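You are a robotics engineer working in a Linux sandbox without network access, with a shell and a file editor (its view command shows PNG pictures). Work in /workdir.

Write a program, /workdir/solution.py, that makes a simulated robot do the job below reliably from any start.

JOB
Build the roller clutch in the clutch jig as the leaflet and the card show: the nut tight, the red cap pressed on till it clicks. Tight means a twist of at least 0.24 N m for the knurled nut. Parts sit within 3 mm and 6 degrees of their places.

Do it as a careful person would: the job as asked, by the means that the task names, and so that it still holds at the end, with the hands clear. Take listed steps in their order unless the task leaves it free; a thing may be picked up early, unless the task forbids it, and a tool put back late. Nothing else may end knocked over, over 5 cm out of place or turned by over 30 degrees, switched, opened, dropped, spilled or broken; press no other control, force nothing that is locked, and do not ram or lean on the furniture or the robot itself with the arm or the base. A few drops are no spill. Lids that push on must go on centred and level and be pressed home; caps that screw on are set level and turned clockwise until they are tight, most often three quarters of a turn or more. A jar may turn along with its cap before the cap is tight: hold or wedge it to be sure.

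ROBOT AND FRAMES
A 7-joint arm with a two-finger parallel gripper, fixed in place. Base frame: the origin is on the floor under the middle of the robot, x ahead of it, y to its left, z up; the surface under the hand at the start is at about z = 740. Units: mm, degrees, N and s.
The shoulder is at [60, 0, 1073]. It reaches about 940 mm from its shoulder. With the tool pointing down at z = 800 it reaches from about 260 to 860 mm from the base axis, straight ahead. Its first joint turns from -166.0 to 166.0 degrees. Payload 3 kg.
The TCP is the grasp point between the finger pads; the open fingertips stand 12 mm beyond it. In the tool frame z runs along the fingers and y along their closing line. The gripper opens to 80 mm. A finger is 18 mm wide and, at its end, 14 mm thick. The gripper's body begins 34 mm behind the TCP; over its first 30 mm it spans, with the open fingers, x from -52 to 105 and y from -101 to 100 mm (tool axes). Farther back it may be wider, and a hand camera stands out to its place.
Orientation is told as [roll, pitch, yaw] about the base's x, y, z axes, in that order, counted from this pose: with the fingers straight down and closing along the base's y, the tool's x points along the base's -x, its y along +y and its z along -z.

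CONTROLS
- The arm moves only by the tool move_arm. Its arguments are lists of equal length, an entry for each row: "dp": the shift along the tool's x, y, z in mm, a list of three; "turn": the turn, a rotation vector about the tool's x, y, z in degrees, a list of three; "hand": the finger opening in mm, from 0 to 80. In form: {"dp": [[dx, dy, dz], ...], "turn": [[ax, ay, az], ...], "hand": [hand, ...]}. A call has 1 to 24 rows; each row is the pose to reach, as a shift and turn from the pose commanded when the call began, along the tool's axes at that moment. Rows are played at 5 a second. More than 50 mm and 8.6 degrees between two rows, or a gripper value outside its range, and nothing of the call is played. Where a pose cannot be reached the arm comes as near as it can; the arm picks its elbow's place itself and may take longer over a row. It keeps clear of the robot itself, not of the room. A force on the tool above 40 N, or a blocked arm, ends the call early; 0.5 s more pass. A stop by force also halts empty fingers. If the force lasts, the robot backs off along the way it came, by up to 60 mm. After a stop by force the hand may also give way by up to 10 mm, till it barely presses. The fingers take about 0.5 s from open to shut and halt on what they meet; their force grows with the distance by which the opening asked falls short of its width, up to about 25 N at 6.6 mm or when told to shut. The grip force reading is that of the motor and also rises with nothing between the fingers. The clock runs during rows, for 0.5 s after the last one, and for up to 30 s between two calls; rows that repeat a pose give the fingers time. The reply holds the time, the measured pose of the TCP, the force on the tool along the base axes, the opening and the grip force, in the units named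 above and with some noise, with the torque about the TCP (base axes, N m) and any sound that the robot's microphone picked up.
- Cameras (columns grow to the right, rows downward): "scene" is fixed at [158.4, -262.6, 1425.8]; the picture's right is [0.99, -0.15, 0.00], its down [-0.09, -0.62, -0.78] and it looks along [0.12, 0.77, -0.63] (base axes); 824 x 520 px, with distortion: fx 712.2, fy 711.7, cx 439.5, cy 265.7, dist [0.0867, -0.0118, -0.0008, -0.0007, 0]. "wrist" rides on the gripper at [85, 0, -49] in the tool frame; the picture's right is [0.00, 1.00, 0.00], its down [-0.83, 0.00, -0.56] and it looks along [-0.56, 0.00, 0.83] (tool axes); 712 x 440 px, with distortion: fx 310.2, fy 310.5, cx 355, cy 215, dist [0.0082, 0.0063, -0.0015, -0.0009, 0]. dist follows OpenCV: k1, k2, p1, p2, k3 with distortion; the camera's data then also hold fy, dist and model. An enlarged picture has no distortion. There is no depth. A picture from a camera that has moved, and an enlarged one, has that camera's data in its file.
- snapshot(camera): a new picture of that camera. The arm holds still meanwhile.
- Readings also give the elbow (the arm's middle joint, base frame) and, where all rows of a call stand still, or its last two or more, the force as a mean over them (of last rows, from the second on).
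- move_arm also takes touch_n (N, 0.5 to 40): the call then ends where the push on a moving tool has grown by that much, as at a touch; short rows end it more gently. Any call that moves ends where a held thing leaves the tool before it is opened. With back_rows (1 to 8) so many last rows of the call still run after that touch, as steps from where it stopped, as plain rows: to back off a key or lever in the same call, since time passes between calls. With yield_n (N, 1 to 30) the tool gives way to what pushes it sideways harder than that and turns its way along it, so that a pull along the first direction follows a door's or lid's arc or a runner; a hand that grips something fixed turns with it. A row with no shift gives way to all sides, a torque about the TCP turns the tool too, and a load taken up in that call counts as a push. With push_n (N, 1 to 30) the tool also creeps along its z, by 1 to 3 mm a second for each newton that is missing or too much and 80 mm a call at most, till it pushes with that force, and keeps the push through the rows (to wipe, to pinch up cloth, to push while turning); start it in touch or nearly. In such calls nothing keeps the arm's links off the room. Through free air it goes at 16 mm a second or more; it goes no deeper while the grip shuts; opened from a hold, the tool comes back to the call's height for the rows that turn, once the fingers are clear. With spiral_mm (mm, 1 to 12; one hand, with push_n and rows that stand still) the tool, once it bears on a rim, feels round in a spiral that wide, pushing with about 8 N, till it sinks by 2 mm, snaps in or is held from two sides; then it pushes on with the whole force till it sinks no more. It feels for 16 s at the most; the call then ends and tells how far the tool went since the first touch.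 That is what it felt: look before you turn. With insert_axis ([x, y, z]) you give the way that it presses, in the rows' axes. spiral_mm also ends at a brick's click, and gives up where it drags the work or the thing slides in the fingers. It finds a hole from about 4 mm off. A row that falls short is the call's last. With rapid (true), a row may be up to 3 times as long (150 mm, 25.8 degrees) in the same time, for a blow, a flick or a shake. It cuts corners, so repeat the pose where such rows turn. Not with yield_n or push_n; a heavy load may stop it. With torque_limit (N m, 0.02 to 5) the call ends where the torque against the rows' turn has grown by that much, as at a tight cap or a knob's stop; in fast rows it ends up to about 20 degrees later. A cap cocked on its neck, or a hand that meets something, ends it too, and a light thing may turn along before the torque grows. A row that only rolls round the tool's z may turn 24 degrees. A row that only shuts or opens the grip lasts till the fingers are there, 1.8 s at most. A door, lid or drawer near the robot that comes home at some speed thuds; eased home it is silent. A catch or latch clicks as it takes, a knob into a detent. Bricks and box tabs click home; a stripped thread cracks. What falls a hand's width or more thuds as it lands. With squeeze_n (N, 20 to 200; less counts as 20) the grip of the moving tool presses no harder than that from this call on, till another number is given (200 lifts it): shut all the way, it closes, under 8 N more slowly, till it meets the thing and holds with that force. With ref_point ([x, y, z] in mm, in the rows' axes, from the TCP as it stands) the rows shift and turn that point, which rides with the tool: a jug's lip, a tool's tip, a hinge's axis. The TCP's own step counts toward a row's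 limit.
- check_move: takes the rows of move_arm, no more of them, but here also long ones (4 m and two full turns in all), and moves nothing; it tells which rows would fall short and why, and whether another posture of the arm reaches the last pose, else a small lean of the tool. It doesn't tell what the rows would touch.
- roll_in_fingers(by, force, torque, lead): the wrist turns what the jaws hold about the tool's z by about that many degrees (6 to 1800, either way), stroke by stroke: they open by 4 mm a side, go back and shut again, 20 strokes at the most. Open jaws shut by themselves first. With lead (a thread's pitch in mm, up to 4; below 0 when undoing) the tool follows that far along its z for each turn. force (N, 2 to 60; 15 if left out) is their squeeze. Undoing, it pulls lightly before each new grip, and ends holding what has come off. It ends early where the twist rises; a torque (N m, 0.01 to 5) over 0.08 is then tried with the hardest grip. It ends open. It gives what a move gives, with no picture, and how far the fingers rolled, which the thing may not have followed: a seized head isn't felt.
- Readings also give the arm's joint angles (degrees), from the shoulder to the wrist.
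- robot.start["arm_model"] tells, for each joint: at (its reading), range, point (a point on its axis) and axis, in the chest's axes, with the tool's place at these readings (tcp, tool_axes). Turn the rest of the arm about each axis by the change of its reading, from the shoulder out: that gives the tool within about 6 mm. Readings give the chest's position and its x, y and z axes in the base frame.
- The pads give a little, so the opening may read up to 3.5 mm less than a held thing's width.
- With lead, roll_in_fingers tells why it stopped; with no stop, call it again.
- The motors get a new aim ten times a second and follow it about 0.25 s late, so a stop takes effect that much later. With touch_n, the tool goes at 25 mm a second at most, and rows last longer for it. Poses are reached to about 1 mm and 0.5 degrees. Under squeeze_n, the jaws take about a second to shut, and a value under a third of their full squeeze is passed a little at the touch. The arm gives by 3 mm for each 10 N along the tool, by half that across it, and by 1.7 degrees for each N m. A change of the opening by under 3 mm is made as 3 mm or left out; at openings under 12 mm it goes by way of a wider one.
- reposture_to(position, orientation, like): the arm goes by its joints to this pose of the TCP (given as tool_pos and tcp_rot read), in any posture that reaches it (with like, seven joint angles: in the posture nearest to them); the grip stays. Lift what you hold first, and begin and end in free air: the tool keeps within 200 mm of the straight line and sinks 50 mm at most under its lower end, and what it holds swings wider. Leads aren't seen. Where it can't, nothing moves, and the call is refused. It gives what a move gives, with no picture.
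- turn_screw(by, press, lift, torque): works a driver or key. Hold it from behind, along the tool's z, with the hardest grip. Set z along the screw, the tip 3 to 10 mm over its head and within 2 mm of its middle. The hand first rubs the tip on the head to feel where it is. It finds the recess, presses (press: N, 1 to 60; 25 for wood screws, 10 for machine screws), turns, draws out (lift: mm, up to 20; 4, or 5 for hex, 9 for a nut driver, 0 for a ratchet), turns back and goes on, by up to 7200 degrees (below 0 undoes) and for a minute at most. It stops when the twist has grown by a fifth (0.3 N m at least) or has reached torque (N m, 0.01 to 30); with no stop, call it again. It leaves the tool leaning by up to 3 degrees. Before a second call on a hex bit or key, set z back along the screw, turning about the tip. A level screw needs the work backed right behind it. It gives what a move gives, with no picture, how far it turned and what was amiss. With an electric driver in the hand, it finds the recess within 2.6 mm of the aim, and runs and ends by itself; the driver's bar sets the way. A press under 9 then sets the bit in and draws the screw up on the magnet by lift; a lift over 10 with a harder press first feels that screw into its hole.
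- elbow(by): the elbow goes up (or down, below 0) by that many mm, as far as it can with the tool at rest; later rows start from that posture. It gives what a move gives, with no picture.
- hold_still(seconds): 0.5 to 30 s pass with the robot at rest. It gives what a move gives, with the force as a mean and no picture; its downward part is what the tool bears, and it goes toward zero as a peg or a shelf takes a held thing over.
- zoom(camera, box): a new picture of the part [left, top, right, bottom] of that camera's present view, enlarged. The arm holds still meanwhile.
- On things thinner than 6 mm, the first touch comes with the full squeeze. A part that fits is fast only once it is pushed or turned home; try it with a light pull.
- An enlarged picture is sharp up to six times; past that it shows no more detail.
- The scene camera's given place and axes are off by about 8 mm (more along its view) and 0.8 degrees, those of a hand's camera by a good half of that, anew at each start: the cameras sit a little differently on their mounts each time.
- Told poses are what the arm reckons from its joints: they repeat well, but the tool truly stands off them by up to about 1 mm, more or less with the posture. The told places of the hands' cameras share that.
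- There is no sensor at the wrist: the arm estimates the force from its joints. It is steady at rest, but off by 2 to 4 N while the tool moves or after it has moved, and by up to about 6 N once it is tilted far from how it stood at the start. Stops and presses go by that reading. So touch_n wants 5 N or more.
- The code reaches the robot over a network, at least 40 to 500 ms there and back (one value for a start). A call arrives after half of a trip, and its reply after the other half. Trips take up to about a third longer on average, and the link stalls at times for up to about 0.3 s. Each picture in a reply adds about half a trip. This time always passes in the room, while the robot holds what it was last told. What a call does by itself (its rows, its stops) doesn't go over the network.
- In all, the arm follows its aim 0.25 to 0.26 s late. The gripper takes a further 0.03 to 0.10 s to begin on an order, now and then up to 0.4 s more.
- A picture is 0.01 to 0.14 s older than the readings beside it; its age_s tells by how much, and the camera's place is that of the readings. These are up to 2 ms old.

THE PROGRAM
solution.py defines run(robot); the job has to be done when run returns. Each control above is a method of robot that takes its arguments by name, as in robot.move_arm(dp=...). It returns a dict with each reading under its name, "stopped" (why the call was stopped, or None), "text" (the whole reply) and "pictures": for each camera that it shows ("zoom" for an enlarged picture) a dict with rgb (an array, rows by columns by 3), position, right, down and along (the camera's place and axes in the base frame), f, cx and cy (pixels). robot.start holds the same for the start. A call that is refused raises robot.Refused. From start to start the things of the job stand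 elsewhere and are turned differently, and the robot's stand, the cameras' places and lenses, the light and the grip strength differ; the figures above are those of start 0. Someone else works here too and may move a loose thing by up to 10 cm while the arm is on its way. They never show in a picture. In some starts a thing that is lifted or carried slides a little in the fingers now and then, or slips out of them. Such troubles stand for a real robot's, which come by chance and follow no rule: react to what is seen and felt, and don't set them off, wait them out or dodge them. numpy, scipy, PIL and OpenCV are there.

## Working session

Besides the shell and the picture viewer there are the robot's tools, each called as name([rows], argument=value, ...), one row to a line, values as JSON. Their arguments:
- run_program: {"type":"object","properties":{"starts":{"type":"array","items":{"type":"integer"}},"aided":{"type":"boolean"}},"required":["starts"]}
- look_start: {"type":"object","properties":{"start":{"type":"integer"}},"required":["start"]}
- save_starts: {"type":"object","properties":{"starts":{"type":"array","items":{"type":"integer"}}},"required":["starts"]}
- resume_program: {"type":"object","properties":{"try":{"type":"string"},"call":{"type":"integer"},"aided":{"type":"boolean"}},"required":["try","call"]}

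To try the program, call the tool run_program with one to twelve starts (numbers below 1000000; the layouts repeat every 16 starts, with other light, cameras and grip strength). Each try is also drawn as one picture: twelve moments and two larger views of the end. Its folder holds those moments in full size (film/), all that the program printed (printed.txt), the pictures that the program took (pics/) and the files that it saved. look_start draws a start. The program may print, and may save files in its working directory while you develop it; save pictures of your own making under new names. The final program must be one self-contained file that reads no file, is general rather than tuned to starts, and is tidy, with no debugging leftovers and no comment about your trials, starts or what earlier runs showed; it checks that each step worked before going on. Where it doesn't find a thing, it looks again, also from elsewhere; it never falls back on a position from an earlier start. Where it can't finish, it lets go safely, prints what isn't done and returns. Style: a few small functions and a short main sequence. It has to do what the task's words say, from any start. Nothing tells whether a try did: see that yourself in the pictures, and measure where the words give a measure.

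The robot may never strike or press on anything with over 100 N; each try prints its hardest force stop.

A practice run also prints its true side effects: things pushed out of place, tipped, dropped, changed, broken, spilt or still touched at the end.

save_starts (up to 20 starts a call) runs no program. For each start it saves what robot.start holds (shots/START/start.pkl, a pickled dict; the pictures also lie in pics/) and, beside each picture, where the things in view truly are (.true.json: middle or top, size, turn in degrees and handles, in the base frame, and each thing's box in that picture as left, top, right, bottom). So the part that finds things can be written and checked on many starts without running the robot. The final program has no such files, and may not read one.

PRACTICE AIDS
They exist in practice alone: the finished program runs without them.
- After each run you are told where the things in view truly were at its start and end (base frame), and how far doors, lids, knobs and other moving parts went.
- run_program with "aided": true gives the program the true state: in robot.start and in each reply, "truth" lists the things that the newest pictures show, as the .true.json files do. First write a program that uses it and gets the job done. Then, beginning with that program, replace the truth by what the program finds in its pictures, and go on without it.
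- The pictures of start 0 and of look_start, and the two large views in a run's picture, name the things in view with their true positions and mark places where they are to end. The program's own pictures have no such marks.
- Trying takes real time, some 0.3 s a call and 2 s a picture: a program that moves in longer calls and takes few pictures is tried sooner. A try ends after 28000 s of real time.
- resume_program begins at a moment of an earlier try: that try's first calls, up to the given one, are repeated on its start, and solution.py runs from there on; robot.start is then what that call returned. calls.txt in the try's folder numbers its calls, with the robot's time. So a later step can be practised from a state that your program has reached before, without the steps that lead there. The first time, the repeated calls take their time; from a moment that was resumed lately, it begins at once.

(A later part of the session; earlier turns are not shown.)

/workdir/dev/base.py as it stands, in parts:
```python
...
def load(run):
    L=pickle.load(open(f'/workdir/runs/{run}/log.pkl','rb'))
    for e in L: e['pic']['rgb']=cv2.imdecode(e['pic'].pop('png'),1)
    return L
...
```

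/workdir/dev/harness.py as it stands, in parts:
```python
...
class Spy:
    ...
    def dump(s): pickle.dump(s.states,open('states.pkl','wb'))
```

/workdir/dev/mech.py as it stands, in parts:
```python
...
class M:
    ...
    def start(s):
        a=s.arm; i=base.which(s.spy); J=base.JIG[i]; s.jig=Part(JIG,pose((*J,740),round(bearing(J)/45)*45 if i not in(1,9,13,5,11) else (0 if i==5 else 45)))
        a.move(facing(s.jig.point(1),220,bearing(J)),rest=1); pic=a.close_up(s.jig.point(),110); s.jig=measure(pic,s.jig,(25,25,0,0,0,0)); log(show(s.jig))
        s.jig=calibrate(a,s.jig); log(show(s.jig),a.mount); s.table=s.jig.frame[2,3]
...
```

```bash
cd /workdir; cat runs/009_start7/log.txt | cut -c1-230 | head -150; ls runs/009_start7
```

```text
  #1 t2.2 move_a {'n': 7, 'd': [-176.7, -170.0, 30.0], 'h': 80.0} -> [562.1, 124.1, 984.0] [0.0, -0.2, 14.0] F [-0.6, 0.8, 0.2] Tz -0.02 op 80.1 0.0 j3 -15.2  
  #2 zoom {'camera': 'wrist', 'box': [160, 0, 551, 241]} 
clutch jig [547.87 126.16 740.  ] ypr [ 0. -0. -0.] s0.77
  #3 t4.3 move_a {'n': 4, 'd': [14.2, 105.4, -0.0], 'h': 80.0} -> [522.8, 224.1, 984.1] [-0.2, 0.2, 14.4] F [-0.4, -0.7, 0.3] Tz -0.12 op 80.1 0.1 j3 -8.7  
  #4 zoom {'camera': 'wrist', 'box': [102, 31, 386, 206]} 
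  #5 t6.8 move_a {'n': 5, 'd': [-55.2, -100.6, 102.4], 'h': 80.0} -> [600.8, 139.7, 880.9] [0.2, 25.2, 14.8] F [0.1, 0.1, 0.5] Tz 0.0 op 80.1 0.0 j3 -13.4  
  #6 zoom {'camera': 'wrist', 'box': [162, 49, 546, 286]} 
  #7 t10.8 move_a {'n': 13, 'd': [38.0, 0.3, 47.6], 'h': 80.0} -> [548.3, 126.8, 854.7] [0.2, 0.2, -75.8] F [0.6, 0.6, 0.7] Tz -0.11 op 80.1 0.2 j3 -26.5  
  #8 zoom {'camera': 'wrist', 'box': [125, 48, 581, 330]} 
  #9 t14.8 move_a {'n': 20, 'd': [-0.4, -0.5, 0.6], 'h': 80.0} -> [548.3, 127.1, 854.5] [0.2, 0.3, -152.3] F [0.1, 0.1, 1.4] Tz -0.17 op 80.1 0.0 j3 -86.0  {'out of reach, approached as far as the arm can': 'row 11 (row 11: joint 
  #10 t15.7 move_a {'n': 4, 'd': [0.0, 0.1, 0.1], 'h': 80.0} -> [548.0, 126.4, 854.6] [0.2, 0.3, -152.8] F [0.8, 0.8, 1.6] Tz -0.09 op 80.1 0.0 j3 -86.0  {'out of reach, approached as far as the arm can': 'row 1 (row 1: joint 7 at
  #11 zoom {'camera': 'wrist', 'box': [126, 48, 582, 330]} 
  #12 t21.3 move_a {'n': 20, 'd': [-0.2, 0.1, 0.6], 'h': 80.0} -> [547.7, 126.1, 853.8] [0.0, 0.1, 6.7] F [-0.1, 1.0, 1.1] Tz -0.09 op 80.1 0.0 j3 -84.5  
  #13 t22.4 move_a {'n': 2, 'd': [0.0, -0.0, 0.0], 'h': 80.0} -> [547.8, 126.1, 853.7] [0.0, 0.1, 14.6] F [0.1, 1.4, 1.6] Tz -0.17 op 80.1 0.0 j3 -84.6  
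  #14 zoom {'camera': 'wrist', 'box': [125, 47, 584, 331]} 
clutch jig [551.95 125.43 740.31] ypr [ 0.01 -0.   -0.  ] s0.78 [-1.91  5.44  1.19  0.33 -0.04  0.24]
CHECKPOINT cal 14
  #15 t25.8 move_a {'n': 8, 'd': [106.4, 221.9, -31.2], 'h': 80.0} -> [388.7, 314.2, 885.1] [-0.3, 0.2, 45.2] F [-0.3, 0.3, 1.6] Tz -0.18 op 80.1 0.0 j3 -90.0  
  #16 zoom {'camera': 'wrist', 'box': [208, 86, 508, 272]} 
SEEN clutch shaft [388.93 314.62 740.31] ypr [-43.41  -0.     0.  ] s0.70 [389.0, 314.0, 780.0] -45.0
  #17 t27.5 move_a {'n': 3, 'd': [-0.7, 0.5, 79.8], 'h': 32.0} -> [388.9, 314.9, 805.1] [0.3, -0.2, 46.5] F [-0.8, 1.2, 3.1] Tz -0.12 op 31.5 0.1 j3 -78.6  
  #18 t28.8 move_a {'n': 3, 'd': [0.2, -0.3, 14.8], 'h': 32.0, 'touch_n': 8} -> [389.5, 314.7, 790.5] [-0.1, -0.2, 46.5] F [0.7, -0.2, 2.2] Tz -0.19 op 31.5 0.0 j3 -76.4  
  #19 t29.9 move_a {'n': 2, 'd': [0.4, 0.4, 0.2], 'h': 32.0} -> [388.4, 314.6, 789.7] [0.3, 0.3, 46.5] F [0.8, 0.0, 1.7] Tz 0.0 op 31.5 0.1 j3 -76.4  
  #20 t31.1 move_a {'n': 2, 'd': [-0.4, -0.4, -0.6], 'h': 32.0} -> [388.7, 314.8, 790.5] [-0.2, -0.2, 46.5] F [0.2, 0.4, 1.8] Tz 0.11 op 31.5 0.1 j3 -76.4  
  #21 t32.2 move_a {'n': 2, 'd': [-0.0, -0.3, 0.2], 'h': 32.0} -> [389.3, 314.4, 790.5] [-0.2, -0.2, 46.5] F [-0.3, 0.0, 1.0] Tz 0.07 op 31.5 0.1 j3 -76.4  
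  #22 t33.5 move_a {'n': 2, 'd': [0.0, -0.0, 0.0], 'h': 0.0} -> [389.0, 314.5, 790.5] [-0.3, 0.1, 46.9] F [-1.1, 0.0, 2.2] Tz -0.01 op 17.9 21.4 j3 -76.4  {'mean force': [-0.97, 0.16, 2.1]}
  #23 zoom {'camera': 'wrist', 'box': [101, 117, 622, 440]} 
GRIPPED clutch shaft [389.05 314.98 740.31] ypr [-44.88  -0.     0.  ] s0.59 | tool clutch shaft [-0.48  0.55 50.18] ypr [ -88.22   -0.3  -179.91] s0.59
  #24 t35.4 move_a {'n': 3, 'd': [0.2, -0.6, -115.0], 'h': 0.0} -> [389.7, 313.7, 905.1] [-0.2, 0.2, 46.9] F [-0.2, 0.6, -1.8] Tz -0.17 op 17.9 21.3 j3 -92.8  
  #25 t38.3 move_a {'n': 7, 'd': [26.8, -246.8, 79.6], 'h': 0.0} -> [550.8, 126.0, 825.9] [-0.2, 0.3, 1.7] F [-1.0, 0.5, -2.1] Tz -0.17 op 17.9 20.7 j3 -81.4  
  #26 zoom {'camera': 'wrist', 'box': [102, 118, 622, 440]} 
  as gripped score 0.49
INHAND clutch shaft [ 0.22  0.32 50.04] ypr [-88.21  -0.21 179.77] s0.63
   truth [([550.0, 126.0, 816.0], -89.0, 0, [775.0, 857.0])]
  #27 t39.8 move_a {'n': 2, 'd': [-0.8, -0.9, 8.4], 'h': 0.0} -> [551.6, 125.3, 818.2] [-0.2, 0.3, 1.7] F [-0.3, 0.4, -1.0] Tz -0.21 op 17.9 21.3 j3 -80.4  
  #28 t41.7 move_a {'n': 2, 'd': [0.0, -0.2, 0.7], 'h': 0.0} -> [552.3, 124.7, 816.3] [-0.5, -0.1, 1.7] F [-0.9, 1.1, -1.4] Tz -0.19 op 17.9 21.6 j3 -80.1  
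  #29 t42.8 move_a {'n': 2, 'd': [0.7, 0.4, -1.2], 'h': 0.0} -> [551.5, 124.3, 818.2] [0.0, -0.1, 2.1] F [-1.0, 1.7, -0.9] Tz -0.2 op 17.9 21.1 j3 -80.3  
  #30 t44.0 move_a {'n': 2, 'd': [-0.1, 0.8, 0.7], 'h': 0.0} -> [551.3, 126.0, 817.2] [-0.4, 0.2, 1.6] F [-0.8, -0.1, -0.8] Tz -0.21 op 17.9 20.9 j3 -80.2  
  #31 t45.7 move_a {'n': 8, 'd': [-0.3, -0.7, 18.7], 'h': 0.0, 'touch_n': 10} -> [552.0, 125.6, 814.2] [-0.4, 0.2, 1.7] F [-0.1, 1.1, -0.8] Tz -0.2 op 17.9 20.5 j3 -79.7 stopped in row 5: the force on the tool changed by as much a
PUT stopped in row 5: the force on the tool changed by as much as was asked; the commanded pose now lies on the row's line, as far along as the tool got [ 0.43  0.47 13.7 ]
  #32 t47.1 move_a {'n': 2, 'd': [-0.0, 0.0, 0.0], 'h': 23.0} -> [552.0, 125.5, 814.3] [-0.4, 0.2, 1.6] F [-0.2, 1.3, 2.1] Tz -0.16 op 22.9 0.0 j3 -79.7  {'mean force': [-0.21, 1.23, 1.61]}
  #33 t48.2 move_a {'n': 2, 'd': [0.2, -0.4, -60.0], 'h': 23.0} -> [551.3, 125.6, 873.8] [-0.4, 0.1, 1.7] F [-1.1, 0.7, -0.1] Tz 0.0 op 22.9 0.0 j3 -87.0  
  #34 t49.1 move_a {'n': 1, 'd': [0.0, -0.0, 0.0], 'h': 23.0} -> [551.3, 125.5, 873.7] [-0.4, 0.2, 1.6] F [-1.0, 0.7, -0.1] Tz -0.02 op 22.9 0.0 j3 -87.0  {'mean force': [-0.94, 0.66, -0.14]}
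  #35 t50.2 move_a {'n': 2, 'd': [-0.6, -0.1, -6.6], 'h': 80.0} -> [551.4, 125.2, 880.7] [0.0, -0.1, 0.1] F [0.4, 0.2, -0.5] Tz -0.2 op 80.1 0.1 j3 -87.8  
  #36 zoom {'camera': 'wrist', 'box': [186, 90, 531, 302]} 
BUILT clutch shaft [ 0.79  0.1  10.  ] ypr [ 0.64 -0.    0.  ] s0.57
   truth [([552.0, 125.0, 790.0], -90.0, 0, [750.0, 831.0])]
CHECKPOINT shaft 36
  #37 t52.7 move_a {'n': 6, 'd': [142.4, 28.0, 51.1], 'h': 80.0} -> [409.5, 153.1, 829.5] [0.0, -0.3, 23.6] F [0.4, -0.6, 0.2] Tz -0.17 op 80.1 0.0 j3 -82.8  
  #38 zoom {'camera': 'wrist', 'box': [260, 133, 457, 256]} 
SEEN bronze bush [408.81 153.33 740.31] ypr [ 8. -0.  0.] s0.73 [409.0, 153.0, 744.0] 8.0
  #39 t54.4 move_a {'n': 3, 'd': [0.8, 0.5, 60.2], 'h': 47.0} -> [408.8, 153.2, 769.5] [-0.2, 0.2, 23.6] F [-0.9, 0.4, 1.6] Tz -0.13 op 47.1 0.0 j3 -72.5  
  #40 t55.7 move_a {'n': 3, 'd': [-0.1, 0.2, 13.2], 'h': 47.0, 'touch_n': 8} -> [408.6, 153.6, 756.0] [0.2, 0.1, 23.9] F [-0.5, -0.6, 2.3] Tz -0.04 op 47.1 0.0 j3 -70.4  
  #41 t56.8 move_a {'n': 2, 'd': [-0.1, -0.3, -0.3], 'h': 47.0} -> [409.2, 152.9, 756.2] [0.2, 0.1, 23.9] F [-0.6, -0.8, 2.3] Tz -0.1 op 47.1 0.1 j3 -70.4  
  #42 t57.9 move_a {'n': 2, 'd': [0.2, 0.6, -0.1], 'h': 47.0} -> [408.2, 153.5, 756.1] [-0.2, -0.2, 23.4] F [-0.4, 1.0, 0.7] Tz -0.07 op 47.1 0.1 j3 -70.2  
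  #43 t59.0 move_a {'n': 2, 'd': [-0.5, -0.4, -0.2], 'h': 47.0} -> [408.7, 153.3, 756.7] [0.2, 0.0, 23.9] F [0.1, 0.6, 1.6] Tz 0.07 op 47.1 0.0 j3 -70.5  
  #44 t60.4 move_a {'n': 2, 'd': [0.0, -0.0, -0.0], 'h': 0.0} -> [408.7, 153.2, 756.7] [0.2, 0.1, 23.9] F [-0.1, 0.8, 0.7] Tz 0.09 op 31.2 21.0 j3 -70.5  {'mean force': [0.01, 0.53, 0.97]}
  #45 zoom {'camera': 'wrist', 'box': [213, 221, 509, 404]} 
GRIPPED bronze bush [408.49 153.58 740.31] ypr [ 8. -0.  0.] s0.57 | tool bronze bush [1.000e-02 3.700e-01 1.639e+01] ypr [-1.6410e+02  1.5000e-01  1.7984e+02] s0.57
  #46 t62.1 move_a {'n': 3, 'd': [0.2, 0.4, -115.0], 'h': 0.0} -> [408.5, 153.4, 871.5] [0.2, 0.1, 23.9] F [-0.5, 0.5, -0.3] Tz 0.06 op 31.2 21.3 j3 -90.4  
  #47 t63.8 move_a {'n': 5, 'd': [-120.5, -84.4, 11.3], 'h': 0.0} -> [553.0, 125.0, 860.0] [0.1, 0.0, -0.2] F [-0.9, 0.5, -0.2] Tz -0.09 op 31.2 20.7 j3 -85.2  
  #48 zoom {'camera': 'wrist', 'box': [213, 220, 510, 404]} 
  as gripped score 0.43
INHAND bronze bush [-1.12 -0.09 17.38] ypr [-1.6410e+02  4.0000e-02  1.7973e+02] s0.67
   truth [([553.0, 124.0, 848.0], -16.0, 0, [843.0, 852.0])]
  #49 t65.3 move_a {'n': 2, 'd': [0.2, 0.1, 9.3], 'h': 0.0} -> [553.3, 124.8, 851.3] [0.0, 0.0, -0.2] F [-0.5, 0.6, 1.1] Tz 0.05 op 31.2 20.8 j3 -84.0  
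  #50 t66.5 move_a {'n': 2, 'd': [0.5, 0.3, 0.6], 'h': 0.0} -> [552.5, 125.5, 850.2] [0.4, 0.5, 0.3] F [-1.2, 0.4, 0.9] Tz -0.01 op 31.2 21.5 j3 -83.9  
  #51 t67.6 move_a {'n': 2, 'd': [-0.3, -0.4, -0.5], 'h': 0.0} -> [553.0, 125.0, 850.6] [0.0, 0.0, -0.2] F [0.6, 1.1, -0.5] Tz -0.13 op 31.2 21.2 j3 -83.9  
  #52 t68.7 move_a {'n': 2, 'd': [0.2, 0.1, -0.1], 'h': 0.0} -> [552.2, 125.5, 850.4] [0.2, -0.2, 0.2] F [-1.3, 0.8, 1.5] Tz -0.14 op 31.2 20.9 j3 -83.8  
  #53 t73.4 move_a {'n': 20, 'd': [-0.3, -0.5, 49.7], 'h': 0.0, 'touch_n': 10} -> [553.4, 124.3, 800.9] [0.3, -0.1, 0.2] F [0.2, 0.1, 2.6] Tz -0.13 op 31.2 20.9 j3 -77.7  
  #54 t74.5 move_a {'n': 2, 'd': [-0.1, -0.1, 5.0], 'h': 0.0, 'touch_n': 10} -> [553.2, 124.8, 796.9] [0.4, 0.0, 0.2] F [-2.7, 1.6, 5.6] Tz 0.02 op 31.2 21.1 j3 -77.1  
PUT None [ 0.42 -0.3  11.2 ]
  #55 t76.2 move_a {'n': 2, 'd': [0.0, 0.0, 0.0], 'h': 38.0} -> [553.1, 124.6, 796.9] [0.5, 0.2, 0.2] F [-1.2, 0.8, 1.4] Tz -0.07 op 38.2 0.1 j3 -77.1  {'mean force': [-1.15, 0.76, 1.54]}
  #56 t77.3 move_a {'n': 2, 'd': [0.2, 0.5, -60.0], 'h': 38.0} -> [552.6, 124.6, 856.2] [0.6, 0.2, 0.1] F [-0.8, 1.0, -0.5] Tz -0.26 op 38.2 0.0 j3 -84.4  
  #57 t78.2 move_a {'n': 1, 'd': [-0.0, 0.0, -0.0], 'h': 38.0} -> [552.8, 124.4, 855.8] [0.5, 0.2, 0.2] F [-0.9, 0.7, -0.6] Tz -0.27 op 38.2 0.1 j3 -84.4  {'mean force': [-0.82, 0.74, -0.58]}
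  #58 t79.4 move_a {'n': 2, 'd': [0.9, 1.2, -24.5], 'h': 80.0} -> [551.9, 126.2, 880.3] [-0.2, 0.1, -0.4] F [0.7, 0.7, 0.3] Tz -0.21 op 80.1 0.1 j3 -87.3  
  #59 zoom {'camera': 'wrist', 'box': [185, 89, 530, 303]} 
BUILT clutch shaft [ 0.78  0.04 10.  ] ypr [ 0.16 -0.   -0.  ] s0.64
BUILT bronze bush [ 0.77  0.18 29.  ] ypr [ 0.64 -0.    0.  ] s0.69
   truth [([552.0, 125.0, 774.0], -15.0, 0, [770.0, 779.0])]
CHECKPOINT bush 59
  #60 t82.1 move_a {'n': 7, 'd': [-87.0, 172.5, 29.2], 'h': 80.0} -> [639.8, 297.7, 850.5] [0.1, 0.0, 27.4] F [-0.7, -0.4, 2.0] Tz -0.05 op 80.1 0.1 j3 -80.1  
  #61 zoom {'camera': 'wrist', 'box': [193, 85, 523, 289]} 
SEEN clutch drum [639.71 298.27 740.31] ypr [-79.  -0.  -0.] s0.69 [640.0, 298.0, 755.0] -79.0
  #62 t83.8 move_a {'n': 3, 'd': [-0.3, 39.9, 60.3], 'h': 21.0} -> [622.0, 333.8, 790.0] [-0.2, -0.2, 27.3] F [-0.4, -0.6, 2.1] Tz -0.02 op 21.1 0.0 j3 -75.3  
  #63 t85.3 move_a {'n': 4, 'd': [0.5, -0.1, 19.7], 'h': 21.0, 'touch_n': 8} -> [621.8, 333.1, 770.6] [0.3, 0.1, 26.9] F [-0.3, 1.2, 1.2] Tz -0.07 op 21.1 0.1 j3 -72.6  
  #64 t86.5 move_a {'n': 2, 'd': [-0.0, 0.3, 0.3], 'h': 21.0} -> [621.3, 333.7, 770.3] [-0.2, -0.2, 27.4] F [-0.9, 1.0, 2.0] Tz -0.09 op 21.1 0.1 j3 -72.6  
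  #65 t87.7 move_a {'n': 2, 'd': [-0.2, -0.4, -0.0], 'h': 21.0} -> [622.2, 333.2, 770.5] [0.0, 0.3, 26.9] F [0.0, 0.1, 1.2] Tz -0.16 op 21.1 0.0 j3 -72.6  
  #66 t88.8 move_a {'n': 2, 'd': [0.4, 0.4, 0.2], 'h': 21.0} -> [621.4, 334.1, 770.0] [0.0, 0.3, 27.4] F [0.0, 0.1, 0.1] Tz -0.16 op 21.1 0.1 j3 -72.5  
  #67 t90.1 move_a {'n': 2, 'd': [0.0, -0.0, 0.0], 'h': 0.0} -> [621.5, 333.6, 770.2] [0.2, -0.1, 27.3] F [0.0, 0.4, 0.2] Tz -0.23 op 7.8 20.8 j3 -72.4  {'mean force': [0.22, 0.0, 0.27]}
  #68 zoom {'camera': 'wrist', 'box': [0, 113, 528, 440]} 
GRIPPED clutch drum [639.49 299.36 740.31] ypr [-79.  -0.   0.] s0.69 | tool clutch drum [ -0.23 -38.79  29.75] ypr [-73.7    0.22 179.96] s0.69
  #69 t91.8 move_a {'n': 3, 'd': [-0.2, 0.4, -115.0], 'h': 0.0} -> [621.3, 333.6, 884.9] [0.3, 0.1, 27.3] F [-0.8, 1.6, -5.1] Tz -0.15 op 7.8 21.7 j3 -81.4  
  #70 t93.8 move_a {'n': 6, 'd': [138.8, -118.9, 11.3], 'h': 0.0} -> [552.3, 164.4, 874.0] [0.0, -0.6, 0.1] F [-0.1, 0.7, -5.5] Tz -0.07 op 7.8 21.0 j3 -85.6  
  #71 zoom {'camera': 'wrist', 'box': [0, 114, 527, 440]} 
  as gripped score 0.23
INHAND clutch drum [ -0.09 -38.38  29.86] ypr [ -73.7    -0.2  -179.91] s0.39
   truth [([553.0, 126.0, 858.0], -106.0, 1, [842.0, 874.0])]
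  #72 t95.3 move_a {'n': 2, 'd': [-0.0, -0.1, 9.8], 'h': 0.0} -> [552.9, 163.9, 864.3] [0.3, 0.0, 0.2] F [0.3, 1.7, -4.3] Tz 0.0 op 7.8 21.0 j3 -84.3  
  #73 t96.4 move_a {'n': 2, 'd': [0.5, 0.4, 0.1], 'h': 0.0} -> [552.2, 165.1, 863.9] [0.3, 0.0, 0.2] F [0.5, 0.9, -4.1] Tz -0.09 op 7.8 20.6 j3 -84.2  
  #74 t97.5 move_a {'n': 2, 'd': [-0.2, -0.8, -0.3], 'h': 0.0} -> [552.4, 163.9, 864.3] [-0.1, 0.0, -0.4] F [0.1, 0.6, -5.0] Tz -0.18 op 7.8 20.4 j3 -84.3  
  #75 t98.7 move_a {'n': 2, 'd': [-0.0, 0.4, 0.1], 'h': 0.0} -> [552.3, 164.3, 864.1] [0.2, 0.0, 0.2] F [0.6, 0.4, -4.0] Tz -0.16 op 7.8 21.0 j3 -84.2  
  #76 t103.4 move_a {'n': 20, 'd': [-0.1, -0.2, 49.2], 'h': 0.0, 'touch_n': 10} -> [552.6, 164.8, 814.8] [0.2, 0.0, 0.2] F [-1.2, 1.0, -2.9] Tz -0.07 op 7.8 20.9 j3 -78.4  
  #77 t105.3 move_a {'n': 6, 'd': [-0.0, -0.1, 14.7], 'h': 0.0, 'touch_n': 10} -> [553.3, 164.8, 803.3] [0.0, -0.4, -0.4] F [-0.8, 1.9, 4.3] Tz -0.12 op 7.8 20.6 j3 -76.8  
PUT None [0.87 0.5  1.1 ]
  #78 t107.0 move_a {'n': 2, 'd': [-0.0, -0.0, 0.0], 'h': 12.0} -> [553.0, 164.6, 803.7] [0.1, -0.3, -0.3] F [-0.7, -0.4, 1.8] Tz -0.17 op 11.7 0.1 j3 -76.8  {'mean force': [-0.69, -0.29, 1.22]}
  #79 t108.2 move_a {'n': 2, 'd': [-0.3, 0.1, -60.0], 'h': 12.0} -> [552.6, 164.4, 860.5] [0.2, -0.4, -0.4] F [-0.8, 0.0, 0.3] Tz 0.01 op 11.7 0.0 j3 -83.7  
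  #80 t109.1 move_a {'n': 1, 'd': [-0.0, 0.0, 0.0], 'h': 12.0} -> [552.8, 164.4, 860.0] [0.2, -0.3, -0.3] F [-0.2, -0.1, 0.7] Tz -0.03 op 11.7 0.2 j3 -83.7  {'mean force': [-0.19, -0.03, 0.88]}
  #81 t110.2 move_a {'n': 2, 'd': [0.5, -38.9, -20.5], 'h': 80.0} -> [551.7, 125.3, 880.5] [0.4, 0.0, 0.2] F [-0.1, 1.4, 1.2] Tz -0.03 op 80.1 0.0 j3 -86.5  
  #82 zoom {'camera': 'wrist', 'box': [185, 89, 530, 303]} 
BUILT clutch shaft [ 0.58  0.22 10.  ] ypr [ 0.5 -0.  -0. ] s0.63
BUILT bronze bush [ 0.86  0.6  29.  ] ypr [ 0.64 -0.    0.  ] s0.63
BUILT clutch drum [ 1.23  0.84 32.  ] ypr [ 0.64 -0.    0.  ] s0.55
   truth [([553.0, 126.0, 788.0], -107.0, 0, [773.0, 803.0])]
CHECKPOINT drum 82
  #83 t113.4 move_a {'n': 9, 'd': [39.8, 266.5, 43.0], 'h': 80.0} -> [511.1, 392.4, 838.3] [-0.1, 0.1, -0.1] F [0.1, -0.7, 2.2] Tz -0.03 op 80.1 0.0 j3 -79.4  
  #84 zoom {'camera': 'wrist', 'box': [213, 103, 502, 281]} 
SEEN cam star [511.31 392.25 740.31] ypr [0.22 0.   0.  ] s0.62 [511.0, 392.0, 750.0] 0.0
  #85 t115.2 move_a {'n': 3, 'd': [-0.3, -0.0, 59.0], 'h': 55.0} -> [511.5, 391.2, 779.0] [-0.4, -0.2, 0.4] F [-0.5, 0.8, 0.6] Tz -0.15 op 55.1 0.2 j3 -74.0  
  #86 t116.5 move_a {'n': 3, 'd': [0.2, 1.2, 14.7], 'h': 55.0, 'touch_n': 8} -> [511.5, 393.0, 763.8] [0.0, 0.3, -0.1] F [-0.2, 0.4, 1.6] Tz -0.12 op 55.1 0.0 j3 -72.3  
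  #87 t117.6 move_a {'n': 2, 'd': [0.2, -0.8, -0.5], 'h': 55.0} -> [511.6, 391.4, 765.1] [0.4, -0.1, 0.5] F [0.4, 0.5, 0.7] Tz -0.1 op 55.1 0.1 j3 -72.3  
  #88 t118.8 move_a {'n': 2, 'd': [0.3, 0.8, 0.8], 'h': 55.0} -> [510.8, 392.0, 764.1] [-0.1, -0.1, 0.1] F [0.0, -0.7, 0.9] Tz -0.19 op 55.1 0.0 j3 -72.3  
  #89 t119.9 move_a {'n': 2, 'd': [-0.5, 0.2, -0.2], 'h': 55.0} -> [511.4, 392.9, 764.0] [-0.1, -0.1, 0.1] F [0.2, -0.3, 1.3] Tz -0.11 op 55.1 0.0 j3 -72.3  
  #90 t121.2 move_a {'n': 2, 'd': [0.0, 0.0, 0.0], 'h': 0.0} -> [511.5, 392.8, 764.0] [-0.3, -0.2, 0.1] F [0.0, 0.4, 1.6] Tz -0.06 op 41.1 20.4 j3 -72.3  {'mean force': [0.12, 0.22, 1.52]}
  #91 zoom {'camera': 'wrist', 'box': [137, 165, 581, 440]} 
GRIPPED cam star [511.52 393.17 740.31] ypr [ 0.13 -0.    0.  ] s0.59 | tool cam star [ 0.06  0.49 23.69] ypr [ 179.97   -0.2  -179.7 ] s0.59
  #92 t122.9 move_a {'n': 3, 'd': [-0.4, -0.6, -115.0], 'h': 0.0} -> [511.6, 392.0, 879.3] [-0.2, -0.2, 0.1] F [-0.2, 0.2, -2.4] Tz -0.07 op 41.1 20.9 j3 -83.5  
  #93 t125.2 move_a {'n': 8, 'd': [-40.4, -266.7, 12.9], 'h': 0.0} -> [553.8, 125.4, 866.7] [-0.2, -0.2, 0.4] F [0.9, 0.1, -1.0] Tz -0.18 op 41.1 21.6 j3 -84.7  
  #94 zoom {'camera': 'wrist', 'box': [140, 165, 584, 440]} 
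  as gripped score 0.47
INHAND cam star [ 0.29  0.41 23.18] ypr [-1.7992e+02  2.0000e-02 -1.7957e+02] s0.64
   truth [([553.0, 125.0, 853.0], 0.0, 0, [843.0, 862.0])]
  #95 t126.7 move_a {'n': 2, 'd': [1.3, -0.1, 8.2], 'h': 0.0} -> [552.3, 125.8, 858.3] [-0.2, 0.0, 0.9] F [0.8, 0.7, -0.4] Tz -0.2 op 41.1 21.0 j3 -83.5  
  #96 t127.8 move_a {'n': 2, 'd': [-0.2, -0.5, -0.2], 'h': 0.0} -> [552.9, 125.1, 858.5] [-0.2, 0.0, 0.4] F [-0.4, 0.7, -1.4] Tz -0.14 op 41.1 21.1 j3 -83.6  
  #97 t129.0 move_a {'n': 2, 'd': [0.4, 0.2, -0.0], 'h': 0.0} -> [552.8, 125.1, 858.8] [-0.5, -0.4, 0.4] F [-0.8, 0.3, -0.6] Tz -0.18 op 41.1 21.4 j3 -83.6  
  #98 t130.1 move_a {'n': 2, 'd': [0.3, 0.2, 0.3], 'h': 0.0} -> [551.4, 125.3, 858.4] [-0.2, -0.1, 0.4] F [-0.5, 0.2, -0.5] Tz -0.19 op 41.1 20.3 j3 -83.6  
  #99 t134.4 move_a {'n': 18, 'd': [-1.0, 0.1, 43.4], 'h': 0.0, 'touch_n': 10} -> [553.0, 125.5, 814.9] [-0.2, -0.1, 0.4] F [-0.2, 0.3, -0.1] Tz -0.12 op 41.1 21.3 j3 -78.1  
PUT None [ 0.49  0.22 12.4 ]
  #100 t135.7 move_a {'n': 2, 'd': [0.0, 0.0, 0.0], 'h': 46.0} -> [553.1, 125.8, 815.4] [-0.4, -0.5, 0.4] F [0.3, 1.1, 2.8] Tz -0.16 op 46.0 0.1 j3 -78.1  {'mean force': [0.11, 0.83, 2.25]}
  #101 t136.8 move_a {'n': 2, 'd': [-0.5, -0.4, -60.0], 'h': 46.0} -> [552.8, 125.0, 875.8] [-0.5, -0.5, 0.4] F [-1.1, 0.4, -0.4] Tz -0.11 op 46.0 0.1 j3 -85.8  
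  #102 t137.7 move_a {'n': 1, 'd': [0.0, 0.0, 0.0], 'h': 46.0} -> [552.8, 125.0, 875.2] [-0.5, -0.4, 0.4] F [-0.7, 0.7, -0.7] Tz -0.08 op 46.0 0.1 j3 -85.7  {'mean force': [-0.56, 0.62, -0.57]}
  #103 t138.8 move_a {'n': 2, 'd': [0.8, 0.4, -5.1], 'h': 80.0} -> [552.2, 125.6, 879.9] [-0.2, 0.0, 0.4] F [0.1, 1.1, 0.1] Tz -0.15 op 80.1 0.0 j3 -86.3  
  #104 zoom {'camera': 'wrist', 'box': [185, 89, 532, 303]} 
BUILT clutch shaft [ 0.58  0.3  10.  ] ypr [ 0.12 -0.   -0.  ] s0.67
BUILT bronze bush [ 0.86  0.6  29.  ] ypr [ 0.64 -0.    0.  ] s0.63
BUILT clutch drum [ 1.39  0.11 32.  ] ypr [ 0.64 -0.    0.  ] s0.55
BUILT cam star [ 1.40e+00 -2.00e-02  3.85e+01] ypr [ 0.47 -0.    0.  ] s0.50
   truth [([553.0, 125.0, 789.0], 0.0, 0, [779.0, 799.0])]
CHECKPOINT star 104
calls.txt
ck_bush.pkl
ck_cal.pkl
ck_drum.pkl
ck_shaft.pkl
ck_star.pkl
film
film.png
log.txt
o_104_built.png
o_16_seen.png
o_23_grip.png
o_26_hand.png
o_36_built.png
o_38_seen.png
o_45_grip.png
o_48_hand.png
o_59_built.png
o_61_seen.png
o_68_grip.png
o_71_hand.png
o_82_built.png
o_84_seen.png
o_91_grip.png
o_94_hand.png
pics
printed.txt
solution.py
states.pkl
```

View /workdir/start0/pics/000_scene.png

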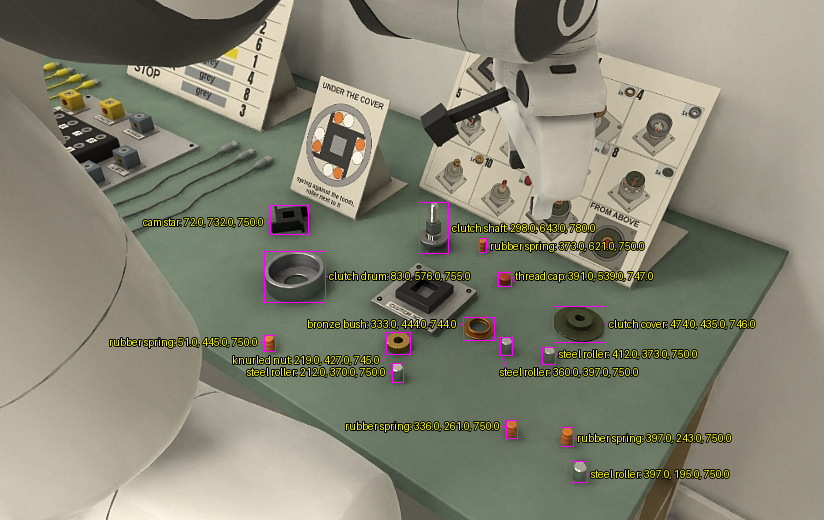

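View /workdir/runs/009_start7/o_104_built.png

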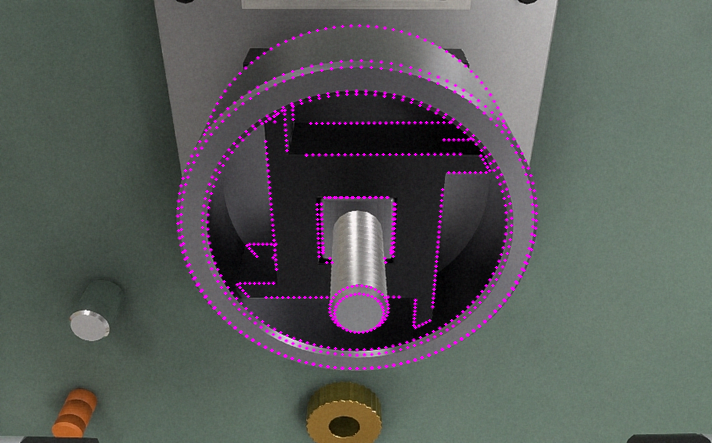

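```bash
cd /workdir; cat runs/009_start7/calls.txt | sed -n 17,40p | cut -c1-400; ls runs/009_start7/pics | head -30; python3 -c "
import pickle
s=pickle.load(open('shots/7/start.pkl','rb'))
print(s['text'][:3000])
print(s.keys())
"
```

```text
17 27.5 s move_arm
18 28.8 s move_arm
19 29.9 s move_arm
20 31.1 s move_arm
21 32.2 s move_arm
22 33.5 s move_arm
23 33.7 s zoom
24 35.4 s move_arm
25 38.3 s move_arm
26 38.5 s zoom
27 39.8 s move_arm
28 41.7 s move_arm
29 42.8 s move_arm
30 44.0 s move_arm
31 45.7 s move_arm
32 47.1 s move_arm
33 48.2 s move_arm
34 49.1 s move_arm
35 50.2 s move_arm
36 50.5 s zoom
37 52.7 s move_arm
38 52.9 s zoom
39 54.4 s move_arm
40 55.7 s move_arm
000_scene.json
000_scene.png
000_wrist.json
000_wrist.png
002_zoom.json
002_zoom.png
004_zoom.json
004_zoom.png
007_zoom.json
007_zoom.png
009_zoom.json
009_zoom.png
013_zoom.json
013_zoom.png
017_zoom.json
017_zoom.png
019_zoom.json
019_zoom.png
028_zoom.json
028_zoom.png
031_zoom.json
031_zoom.png
043_zoom.json
043_zoom.png
046_zoom.json
046_zoom.png
054_zoom.json
054_zoom.png
058_zoom.json
058_zoom.png
t: 0.0
tool_pos: [385.3, 295.0, 1014.0]
tcp_rot: [0.0, 0.0, 0.0]
wrist_force: [0.0, 0.0, 0.0]
wrist_torque: [0.0, 0.0, 0.0]
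opening: 80.1
grasp_force: 0.0
joint angles: [41.5, -14.4, 0.7, 143.6, 0.2, 50.8, 42.0]
elbow: [60.0, 1.8, 1399.9]
chest position: [-0.1, -0.1, 1073.0]
chest axes: [[1.0, 0.0, 0.0], [0.0, 1.0, 0.0], [0.0, 0.0, 1.0]]
dict_keys(['stopped', 'text', 't', 'tool_pos', 'tcp_rot', 'wrist_force', 'wrist_torque', 'opening', 'grasp_force', 'joint angles', 'elbow', 'chest position', 'chest axes', 'pictures', 'arm_model'])
```

```bash
cd /workdir; cat > solution.py <<'EOF'
import pickle
def run(robot):
    out=[]
    def mv(tag,dp=(0,0,0),turn=(0,0,0),n=1,rest=0,**kw):
        rows=[[(k+1)/n*v for v in dp] for k in range(n)]+[list(dp)]*rest
        ts=[[(k+1)/n*v for v in turn] for k in range(n)]+[list(turn)]*rest
        r=robot.move_arm(dp=rows,turn=ts,hand=[80]*len(rows),**kw)
        out.append((tag,dp,turn,r['tool_pos'],r['tcp_rot'],r['joint angles'],r['text']))
    for i in range(6): mv('zero')
    for i in range(25): mv('x.1',(0.1,0,0))
    for i in range(25): mv('y.1',(0,0.1,0))
    for i in range(15): mv('z.1',(0,0,0.1))
    for i in range(15): mv('rz.1',turn=(0,0,0.1))
    for i in range(6): mv('z+',(0,0,10),n=2,rest=1); mv('z-',(0,0,-10),n=2,rest=1)
    for i in range(6): mv('z+t',(0,0,10),n=2,rest=1,touch_n=10); mv('z-',(0,0,-10),n=2,rest=1)
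    for i in range(6): mv('x+',(10,0,0),n=2,rest=1); mv('x-',(-10,0,0),n=2,rest=1)
    for i in range(4): mv('zero',rest=3)
    pickle.dump(out,open('out.pkl','wb'))
EOF
```

```text
(no output)
```

run_program(starts=[7])

```text
start 7: the program ran to its end; ended at 132 s after 126 calls; force stops 0; side effects: none; picture: runs/010_start7/film.png
truly, at the start (base frame, mm): clutch shaft middle [389.0, 314.0, 780.0], turned -45.0 degrees; bronze bush middle [409.0, 153.0, 744.0], turned 8.0 degrees; clutch drum middle [640.0, 298.0, 755.0], turned -79.0 degrees; cam star middle [511.0, 392.0, 750.0], turned 0.0 degrees; rubber spring middle [604.0, -149.0, 750.0], turned -53.0 degrees; steel roller middle [545.0, -114.0, 750.0], turned 93.0 degrees; rubber spring middle [545.0, 293.0, 750.0], turned -148.0 degrees; steel roller middle [672.0, -161.0, 750.0], turned -38.0 degrees; rubber spring middle [671.0, 10.0, 750.0], turned -137.0 degrees; steel roller middle [473.0, 163.0, 750.0], turned -177.0 degrees; rubber spring middle [635.0, -83.0, 750.0], turned -153.0 degrees; steel roller middle [616.0, 32.0, 750.0], turned 93.0 degrees; clutch cover middle [467.0, -57.0, 746.0], turned 22.0 degrees; knurled nut middle [677.0, 121.0, 745.0], turned -176.0 degrees; thread cap middle [631.0, 119.0, 747.0], turned -1.0 degrees; grey plug middle [369.0, 588.0, 747.0], turned -90.0 degrees
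truly, at the end (base frame, mm): clutch shaft middle [389.0, 314.0, 780.0], turned -45.0 degrees; bronze bush middle [409.0, 153.0, 744.0], turned 8.0 degrees; clutch drum middle [640.0, 298.0, 755.0], turned -79.0 degrees; cam star middle [511.0, 392.0, 750.0], turned 0.0 degrees; rubber spring middle [604.0, -149.0, 750.0], turned -53.0 degrees; steel roller middle [545.0, -114.0, 750.0], turned 93.0 degrees; rubber spring middle [545.0, 293.0, 750.0], turned -148.0 degrees; steel roller middle [672.0, -161.0, 750.0], turned -38.0 degrees; rubber spring middle [671.0, 10.0, 750.0], turned -137.0 degrees; steel roller middle [473.0, 163.0, 750.0], turned -177.0 degrees; rubber spring middle [635.0, -83.0, 750.0], turned -153.0 degrees; steel roller middle [616.0, 32.0, 750.0], turned 93.0 degrees; clutch cover middle [467.0, -57.0, 746.0], turned 22.0 degrees; knurled nut middle [677.0, 121.0, 745.0], turned -176.0 degrees; thread cap middle [631.0, 119.0, 747.0], turned -1.0 degrees; grey plug middle [369.0, 588.0, 747.0], turned -90.0 degrees
```

```bash
cd /workdir; python3 -c "
import pickle
o=pickle.load(open('runs/010_start7/out.pkl','rb'))
for i,(tag,dp,t,p,r,j,x) in enumerate(o): print(tag,p,r,end=' | ' if i%3<2 else '\n')
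print(o[10][-1])
"
```

```text
zero [385.3, 295.0, 1013.9] [0.0, 0.0, 0.0] | zero [385.3, 295.0, 1014.0] [0.0, 0.0, 0.0] | zero [385.3, 295.0, 1014.0] [0.0, 0.0, 0.0]
zero [385.3, 295.0, 1014.0] [0.0, 0.0, 0.0] | zero [385.3, 295.0, 1014.0] [0.0, 0.0, 0.0] | zero [385.3, 295.0, 1014.0] [0.0, 0.0, 0.0]
x.1 [385.3, 295.0, 1014.0] [0.0, 0.0, 0.0] | x.1 [385.3, 295.0, 1014.0] [0.0, 0.0, 0.0] | x.1 [385.3, 295.0, 1014.0] [0.0, 0.0, 0.0]
x.1 [385.3, 295.0, 1014.0] [0.0, 0.0, 0.0] | x.1 [385.3, 295.0, 1014.0] [0.0, 0.0, 0.0] | x.1 [385.3, 295.0, 1014.0] [0.0, 0.0, 0.0]
x.1 [385.3, 295.0, 1014.0] [0.0, 0.0, 0.0] | x.1 [385.3, 295.0, 1014.0] [0.0, 0.0, 0.0] | x.1 [384.5, 295.6, 1013.9] [0.0, 0.0, 0.0]
x.1 [384.5, 295.6, 1013.8] [0.0, 0.0, 0.0] | x.1 [384.0, 294.7, 1014.0] [0.0, 0.0, 0.0] | x.1 [384.0, 294.7, 1013.9] [0.0, 0.0, 0.0]
x.1 [384.0, 294.7, 1013.9] [0.0, 0.0, 0.0] | x.1 [384.0, 294.7, 1013.9] [0.0, 0.0, 0.0] | x.1 [384.0, 294.7, 1013.9] [0.0, 0.0, 0.0]
x.1 [384.0, 294.7, 1013.9] [0.0, 0.0, 0.0] | x.1 [384.0, 294.7, 1013.9] [0.0, 0.0, 0.0] | x.1 [384.0, 294.7, 1013.9] [0.0, 0.0, 0.0]
x.1 [384.0, 294.7, 1013.9] [0.0, 0.0, 0.0] | x.1 [384.0, 294.7, 1013.9] [0.0, 0.0, 0.0] | x.1 [383.1, 295.3, 1013.7] [0.0, 0.0, 0.0]
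x.1 [383.2, 295.2, 1013.7] [0.0, 0.0, 0.0] | x.1 [383.2, 295.2, 1013.7] [0.0, 0.0, 0.0] | x.1 [383.2, 295.2, 1013.7] [0.0, 0.0, 0.0]
x.1 [383.2, 295.2, 1013.7] [0.0, 0.0, 0.0] | y.1 [383.2, 295.2, 1013.7] [0.0, 0.0, 0.0] | y.1 [383.2, 295.2, 1013.7] [0.0, 0.0, 0.0]
y.1 [383.2, 295.2, 1013.7] [0.0, 0.0, 0.0] | y.1 [383.2, 295.2, 1013.7] [0.0, 0.0, 0.0] | y.1 [383.2, 295.2, 1013.7] [0.0, 0.0, 0.0]
y.1 [383.2, 295.2, 1013.7] [0.0, 0.0, 0.0] | y.1 [383.2, 295.2, 1013.7] [0.0, 0.0, 0.0] | y.1 [383.2, 295.2, 1013.7] [0.0, 0.0, 0.0]
y.1 [383.2, 295.2, 1013.7] [0.0, 0.0, 0.0] | y.1 [383.2, 295.2, 1013.7] [0.0, 0.0, 0.0] | y.1 [382.3, 296.0, 1013.9] [0.0, 0.0, 0.0]
y.1 [382.4, 295.9, 1013.9] [0.0, 0.0, 0.0] | y.1 [382.4, 295.9, 1013.9] [0.0, 0.0, 0.0] | y.1 [382.4, 295.9, 1013.9] [0.0, 0.0, 0.0]
y.1 [382.8, 296.4, 1014.0] [0.0, 0.0, 0.0] | y.1 [382.8, 296.4, 1014.0] [0.0, 0.0, 0.0] | y.1 [382.8, 296.4, 1014.0] [0.0, 0.0, 0.0]
y.1 [382.8, 296.4, 1014.0] [0.0, 0.0, 0.0] | y.1 [382.8, 296.4, 1014.0] [0.0, 0.0, 0.0] | y.1 [382.8, 296.4, 1014.0] [0.0, 0.0, 0.0]
y.1 [382.8, 296.4, 1014.0] [0.0, 0.0, 0.0] | y.1 [383.3, 297.1, 1013.9] [0.0, 0.0, 0.0] | y.1 [383.3, 297.1, 1014.0] [0.0, 0.0, 0.0]
y.1 [383.3, 297.1, 1014.0] [0.0, 0.0, 0.0] | y.1 [383.3, 297.1, 1014.0] [0.0, 0.0, 0.0] | z.1 [383.3, 297.1, 1014.0] [0.0, 0.0, 0.0]
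z.1 [383.3, 297.1, 1014.0] [0.0, 0.0, 0.0] | z.1 [383.3, 297.1, 1014.0] [0.0, 0.0, 0.0] | z.1 [383.3, 297.1, 1014.0] [0.0, 0.0, 0.0]
z.1 [383.3, 297.1, 1014.0] [0.0, 0.0, 0.0] | z.1 [382.7, 297.7, 1013.4] [0.0, 0.0, 0.0] | z.1 [382.9, 297.6, 1013.6] [0.0, 0.0, 0.0]
z.1 [382.9, 297.6, 1013.6] [0.0, 0.0, 0.0] | z.1 [382.9, 297.6, 1013.6] [0.0, 0.0, 0.0] | z.1 [382.9, 297.6, 1013.6] [0.0, 0.0, 0.0]
z.1 [382.9, 297.3, 1012.7] [0.0, 0.0, 0.0] | z.1 [382.8, 297.3, 1012.7] [0.0, 0.0, 0.0] | z.1 [382.8, 297.3, 1012.7] [0.0, 0.0, 0.0]
z.1 [382.8, 297.3, 1012.7] [0.0, 0.0, 0.0] | z.1 [382.8, 297.3, 1012.7] [0.0, 0.0, 0.0] | rz.1 [382.8, 297.2, 1012.7] [0.0, 0.0, 0.0]
rz.1 [382.8, 297.3, 1012.7] [0.0, 0.0, 0.0] | rz.1 [382.8, 297.3, 1012.7] [0.0, 0.0, 0.0] | rz.1 [382.8, 297.3, 1012.7] [0.0, 0.0, -0.5]
rz.1 [382.8, 297.3, 1012.7] [0.0, 0.0, -0.5] | rz.1 [382.8, 297.3, 1012.7] [0.0, 0.0, -0.5] | rz.1 [382.8, 297.3, 1012.7] [0.0, 0.0, -0.5]
rz.1 [382.8, 297.3, 1012.7] [0.0, 0.0, -0.5] | rz.1 [382.8, 297.3, 1012.7] [0.0, 0.0, -1.0] | rz.1 [382.8, 297.3, 1012.7] [0.0, 0.0, -1.0]
rz.1 [382.8, 297.3, 1012.7] [0.0, 0.0, -1.0] | rz.1 [382.8, 297.3, 1012.7] [0.0, 0.0, -1.0] | rz.1 [382.8, 297.3, 1012.7] [0.0, 0.0, -1.0]
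rz.1 [382.8, 297.3, 1012.7] [0.0, 0.0, -1.5] | rz.1 [382.8, 297.3, 1012.7] [0.0, 0.0, -1.5] | z+ [382.9, 297.7, 1003.1] [0.0, 0.0, -1.5]
z- [382.8, 297.5, 1012.2] [0.0, 0.0, -1.5] | z+ [382.8, 297.7, 1002.6] [0.0, 0.0, -1.5] | z- [382.8, 297.7, 1012.8] [0.0, 0.0, -1.5]
z+ [382.5, 297.3, 1002.9] [0.0, 0.0, -1.5] | z- [382.3, 297.1, 1012.8] [0.0, 0.0, -1.5] | z+ [382.5, 297.3, 1002.9] [0.0, 0.0, -1.5]
z- [382.4, 297.4, 1012.8] [0.0, 0.0, -1.5] | z+ [382.8, 297.6, 1002.7] [0.0, 0.0, -1.5] | z- [382.7, 297.4, 1012.1] [0.0, 0.0, -1.5]
z+ [382.8, 297.7, 1002.8] [0.0, 0.0, -1.5] | z- [382.8, 297.6, 1012.2] [0.0, 0.0, -1.5] | z+t [382.7, 297.5, 1002.3] [0.0, 0.0, -1.5]
z- [382.6, 297.2, 1012.3] [0.0, 0.0, -1.5] | z+t [382.7, 297.6, 1002.6] [0.0, 0.0, -1.5] | z- [382.5, 297.5, 1012.5] [0.0, 0.0, -1.5]
z+t [382.9, 297.9, 1002.8] [0.0, 0.0, -1.5] | z- [382.7, 297.6, 1012.6] [0.0, 0.0, -1.5] | z+t [382.7, 297.9, 1002.7] [0.0, 0.0, -1.5]
z- [382.8, 297.9, 1012.5] [0.0, 0.0, -1.5] | z+t [382.5, 297.2, 1002.9] [0.0, 0.0, -1.5] | z- [382.0, 297.2, 1011.9] [0.0, 0.0, -1.5]
z+t [382.3, 297.5, 1002.6] [0.0, 0.0, -1.5] | z- [382.2, 297.4, 1012.2] [0.0, 0.0, -1.5] | x+ [373.0, 297.5, 1012.3] [0.0, 0.0, -1.5]
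x- [382.2, 297.2, 1012.4] [0.0, 0.0, -1.5] | x+ [372.8, 298.2, 1012.6] [0.0, 0.0, -1.5] | x- [383.1, 297.6, 1012.6] [0.0, 0.0, -1.5]
x+ [372.7, 297.7, 1012.8] [0.0, 0.0, -1.5] | x- [382.7, 297.2, 1012.0] [0.0, 0.0, -1.5] | x+ [373.1, 297.9, 1012.4] [0.0, 0.0, -1.5]
x- [382.9, 297.7, 1012.5] [0.0, 0.0, -1.5] | x+ [372.6, 297.7, 1012.4] [0.0, 0.0, -1.5] | x- [382.4, 297.8, 1012.4] [0.0, 0.0, -1.5]
x+ [372.9, 297.8, 1012.8] [0.0, 0.0, -1.5] | x- [382.6, 297.4, 1012.3] [0.0, 0.0, -1.5] | zero [382.6, 297.5, 1012.4] [0.0, 0.0, -1.5]
zero [382.6, 297.5, 1012.4] [0.0, 0.0, -1.5] | zero [382.6, 297.5, 1012.4] [0.0, 0.0, -1.5] | zero [382.6, 297.5, 1012.4] [0.0, 0.0, -1.5]
t: 10.0
tool_pos: [385.3, 295.0, 1014.0]
tcp_rot: [0.0, 0.0, 0.0]
wrist_force: [0.0, 0.0, 0.0]
wrist_torque: [-0.01, 0.0, 0.01]
opening: 80.1
grasp_force: 0.0
joint angles: [41.5, -14.4, 0.7, 143.6, 0.2, 50.8, 42.0]
elbow: [60.0, 1.8, 1399.9]
joints allow a turn about the tool's z of: [80.0, -260.0]
chest position: [-0.1, -0.1, 1073.0]
chest axes: [[1.0, 0.0, 0.0], [0.0, 1.0, 0.0], [0.0, 0.0, 1.0]]
```

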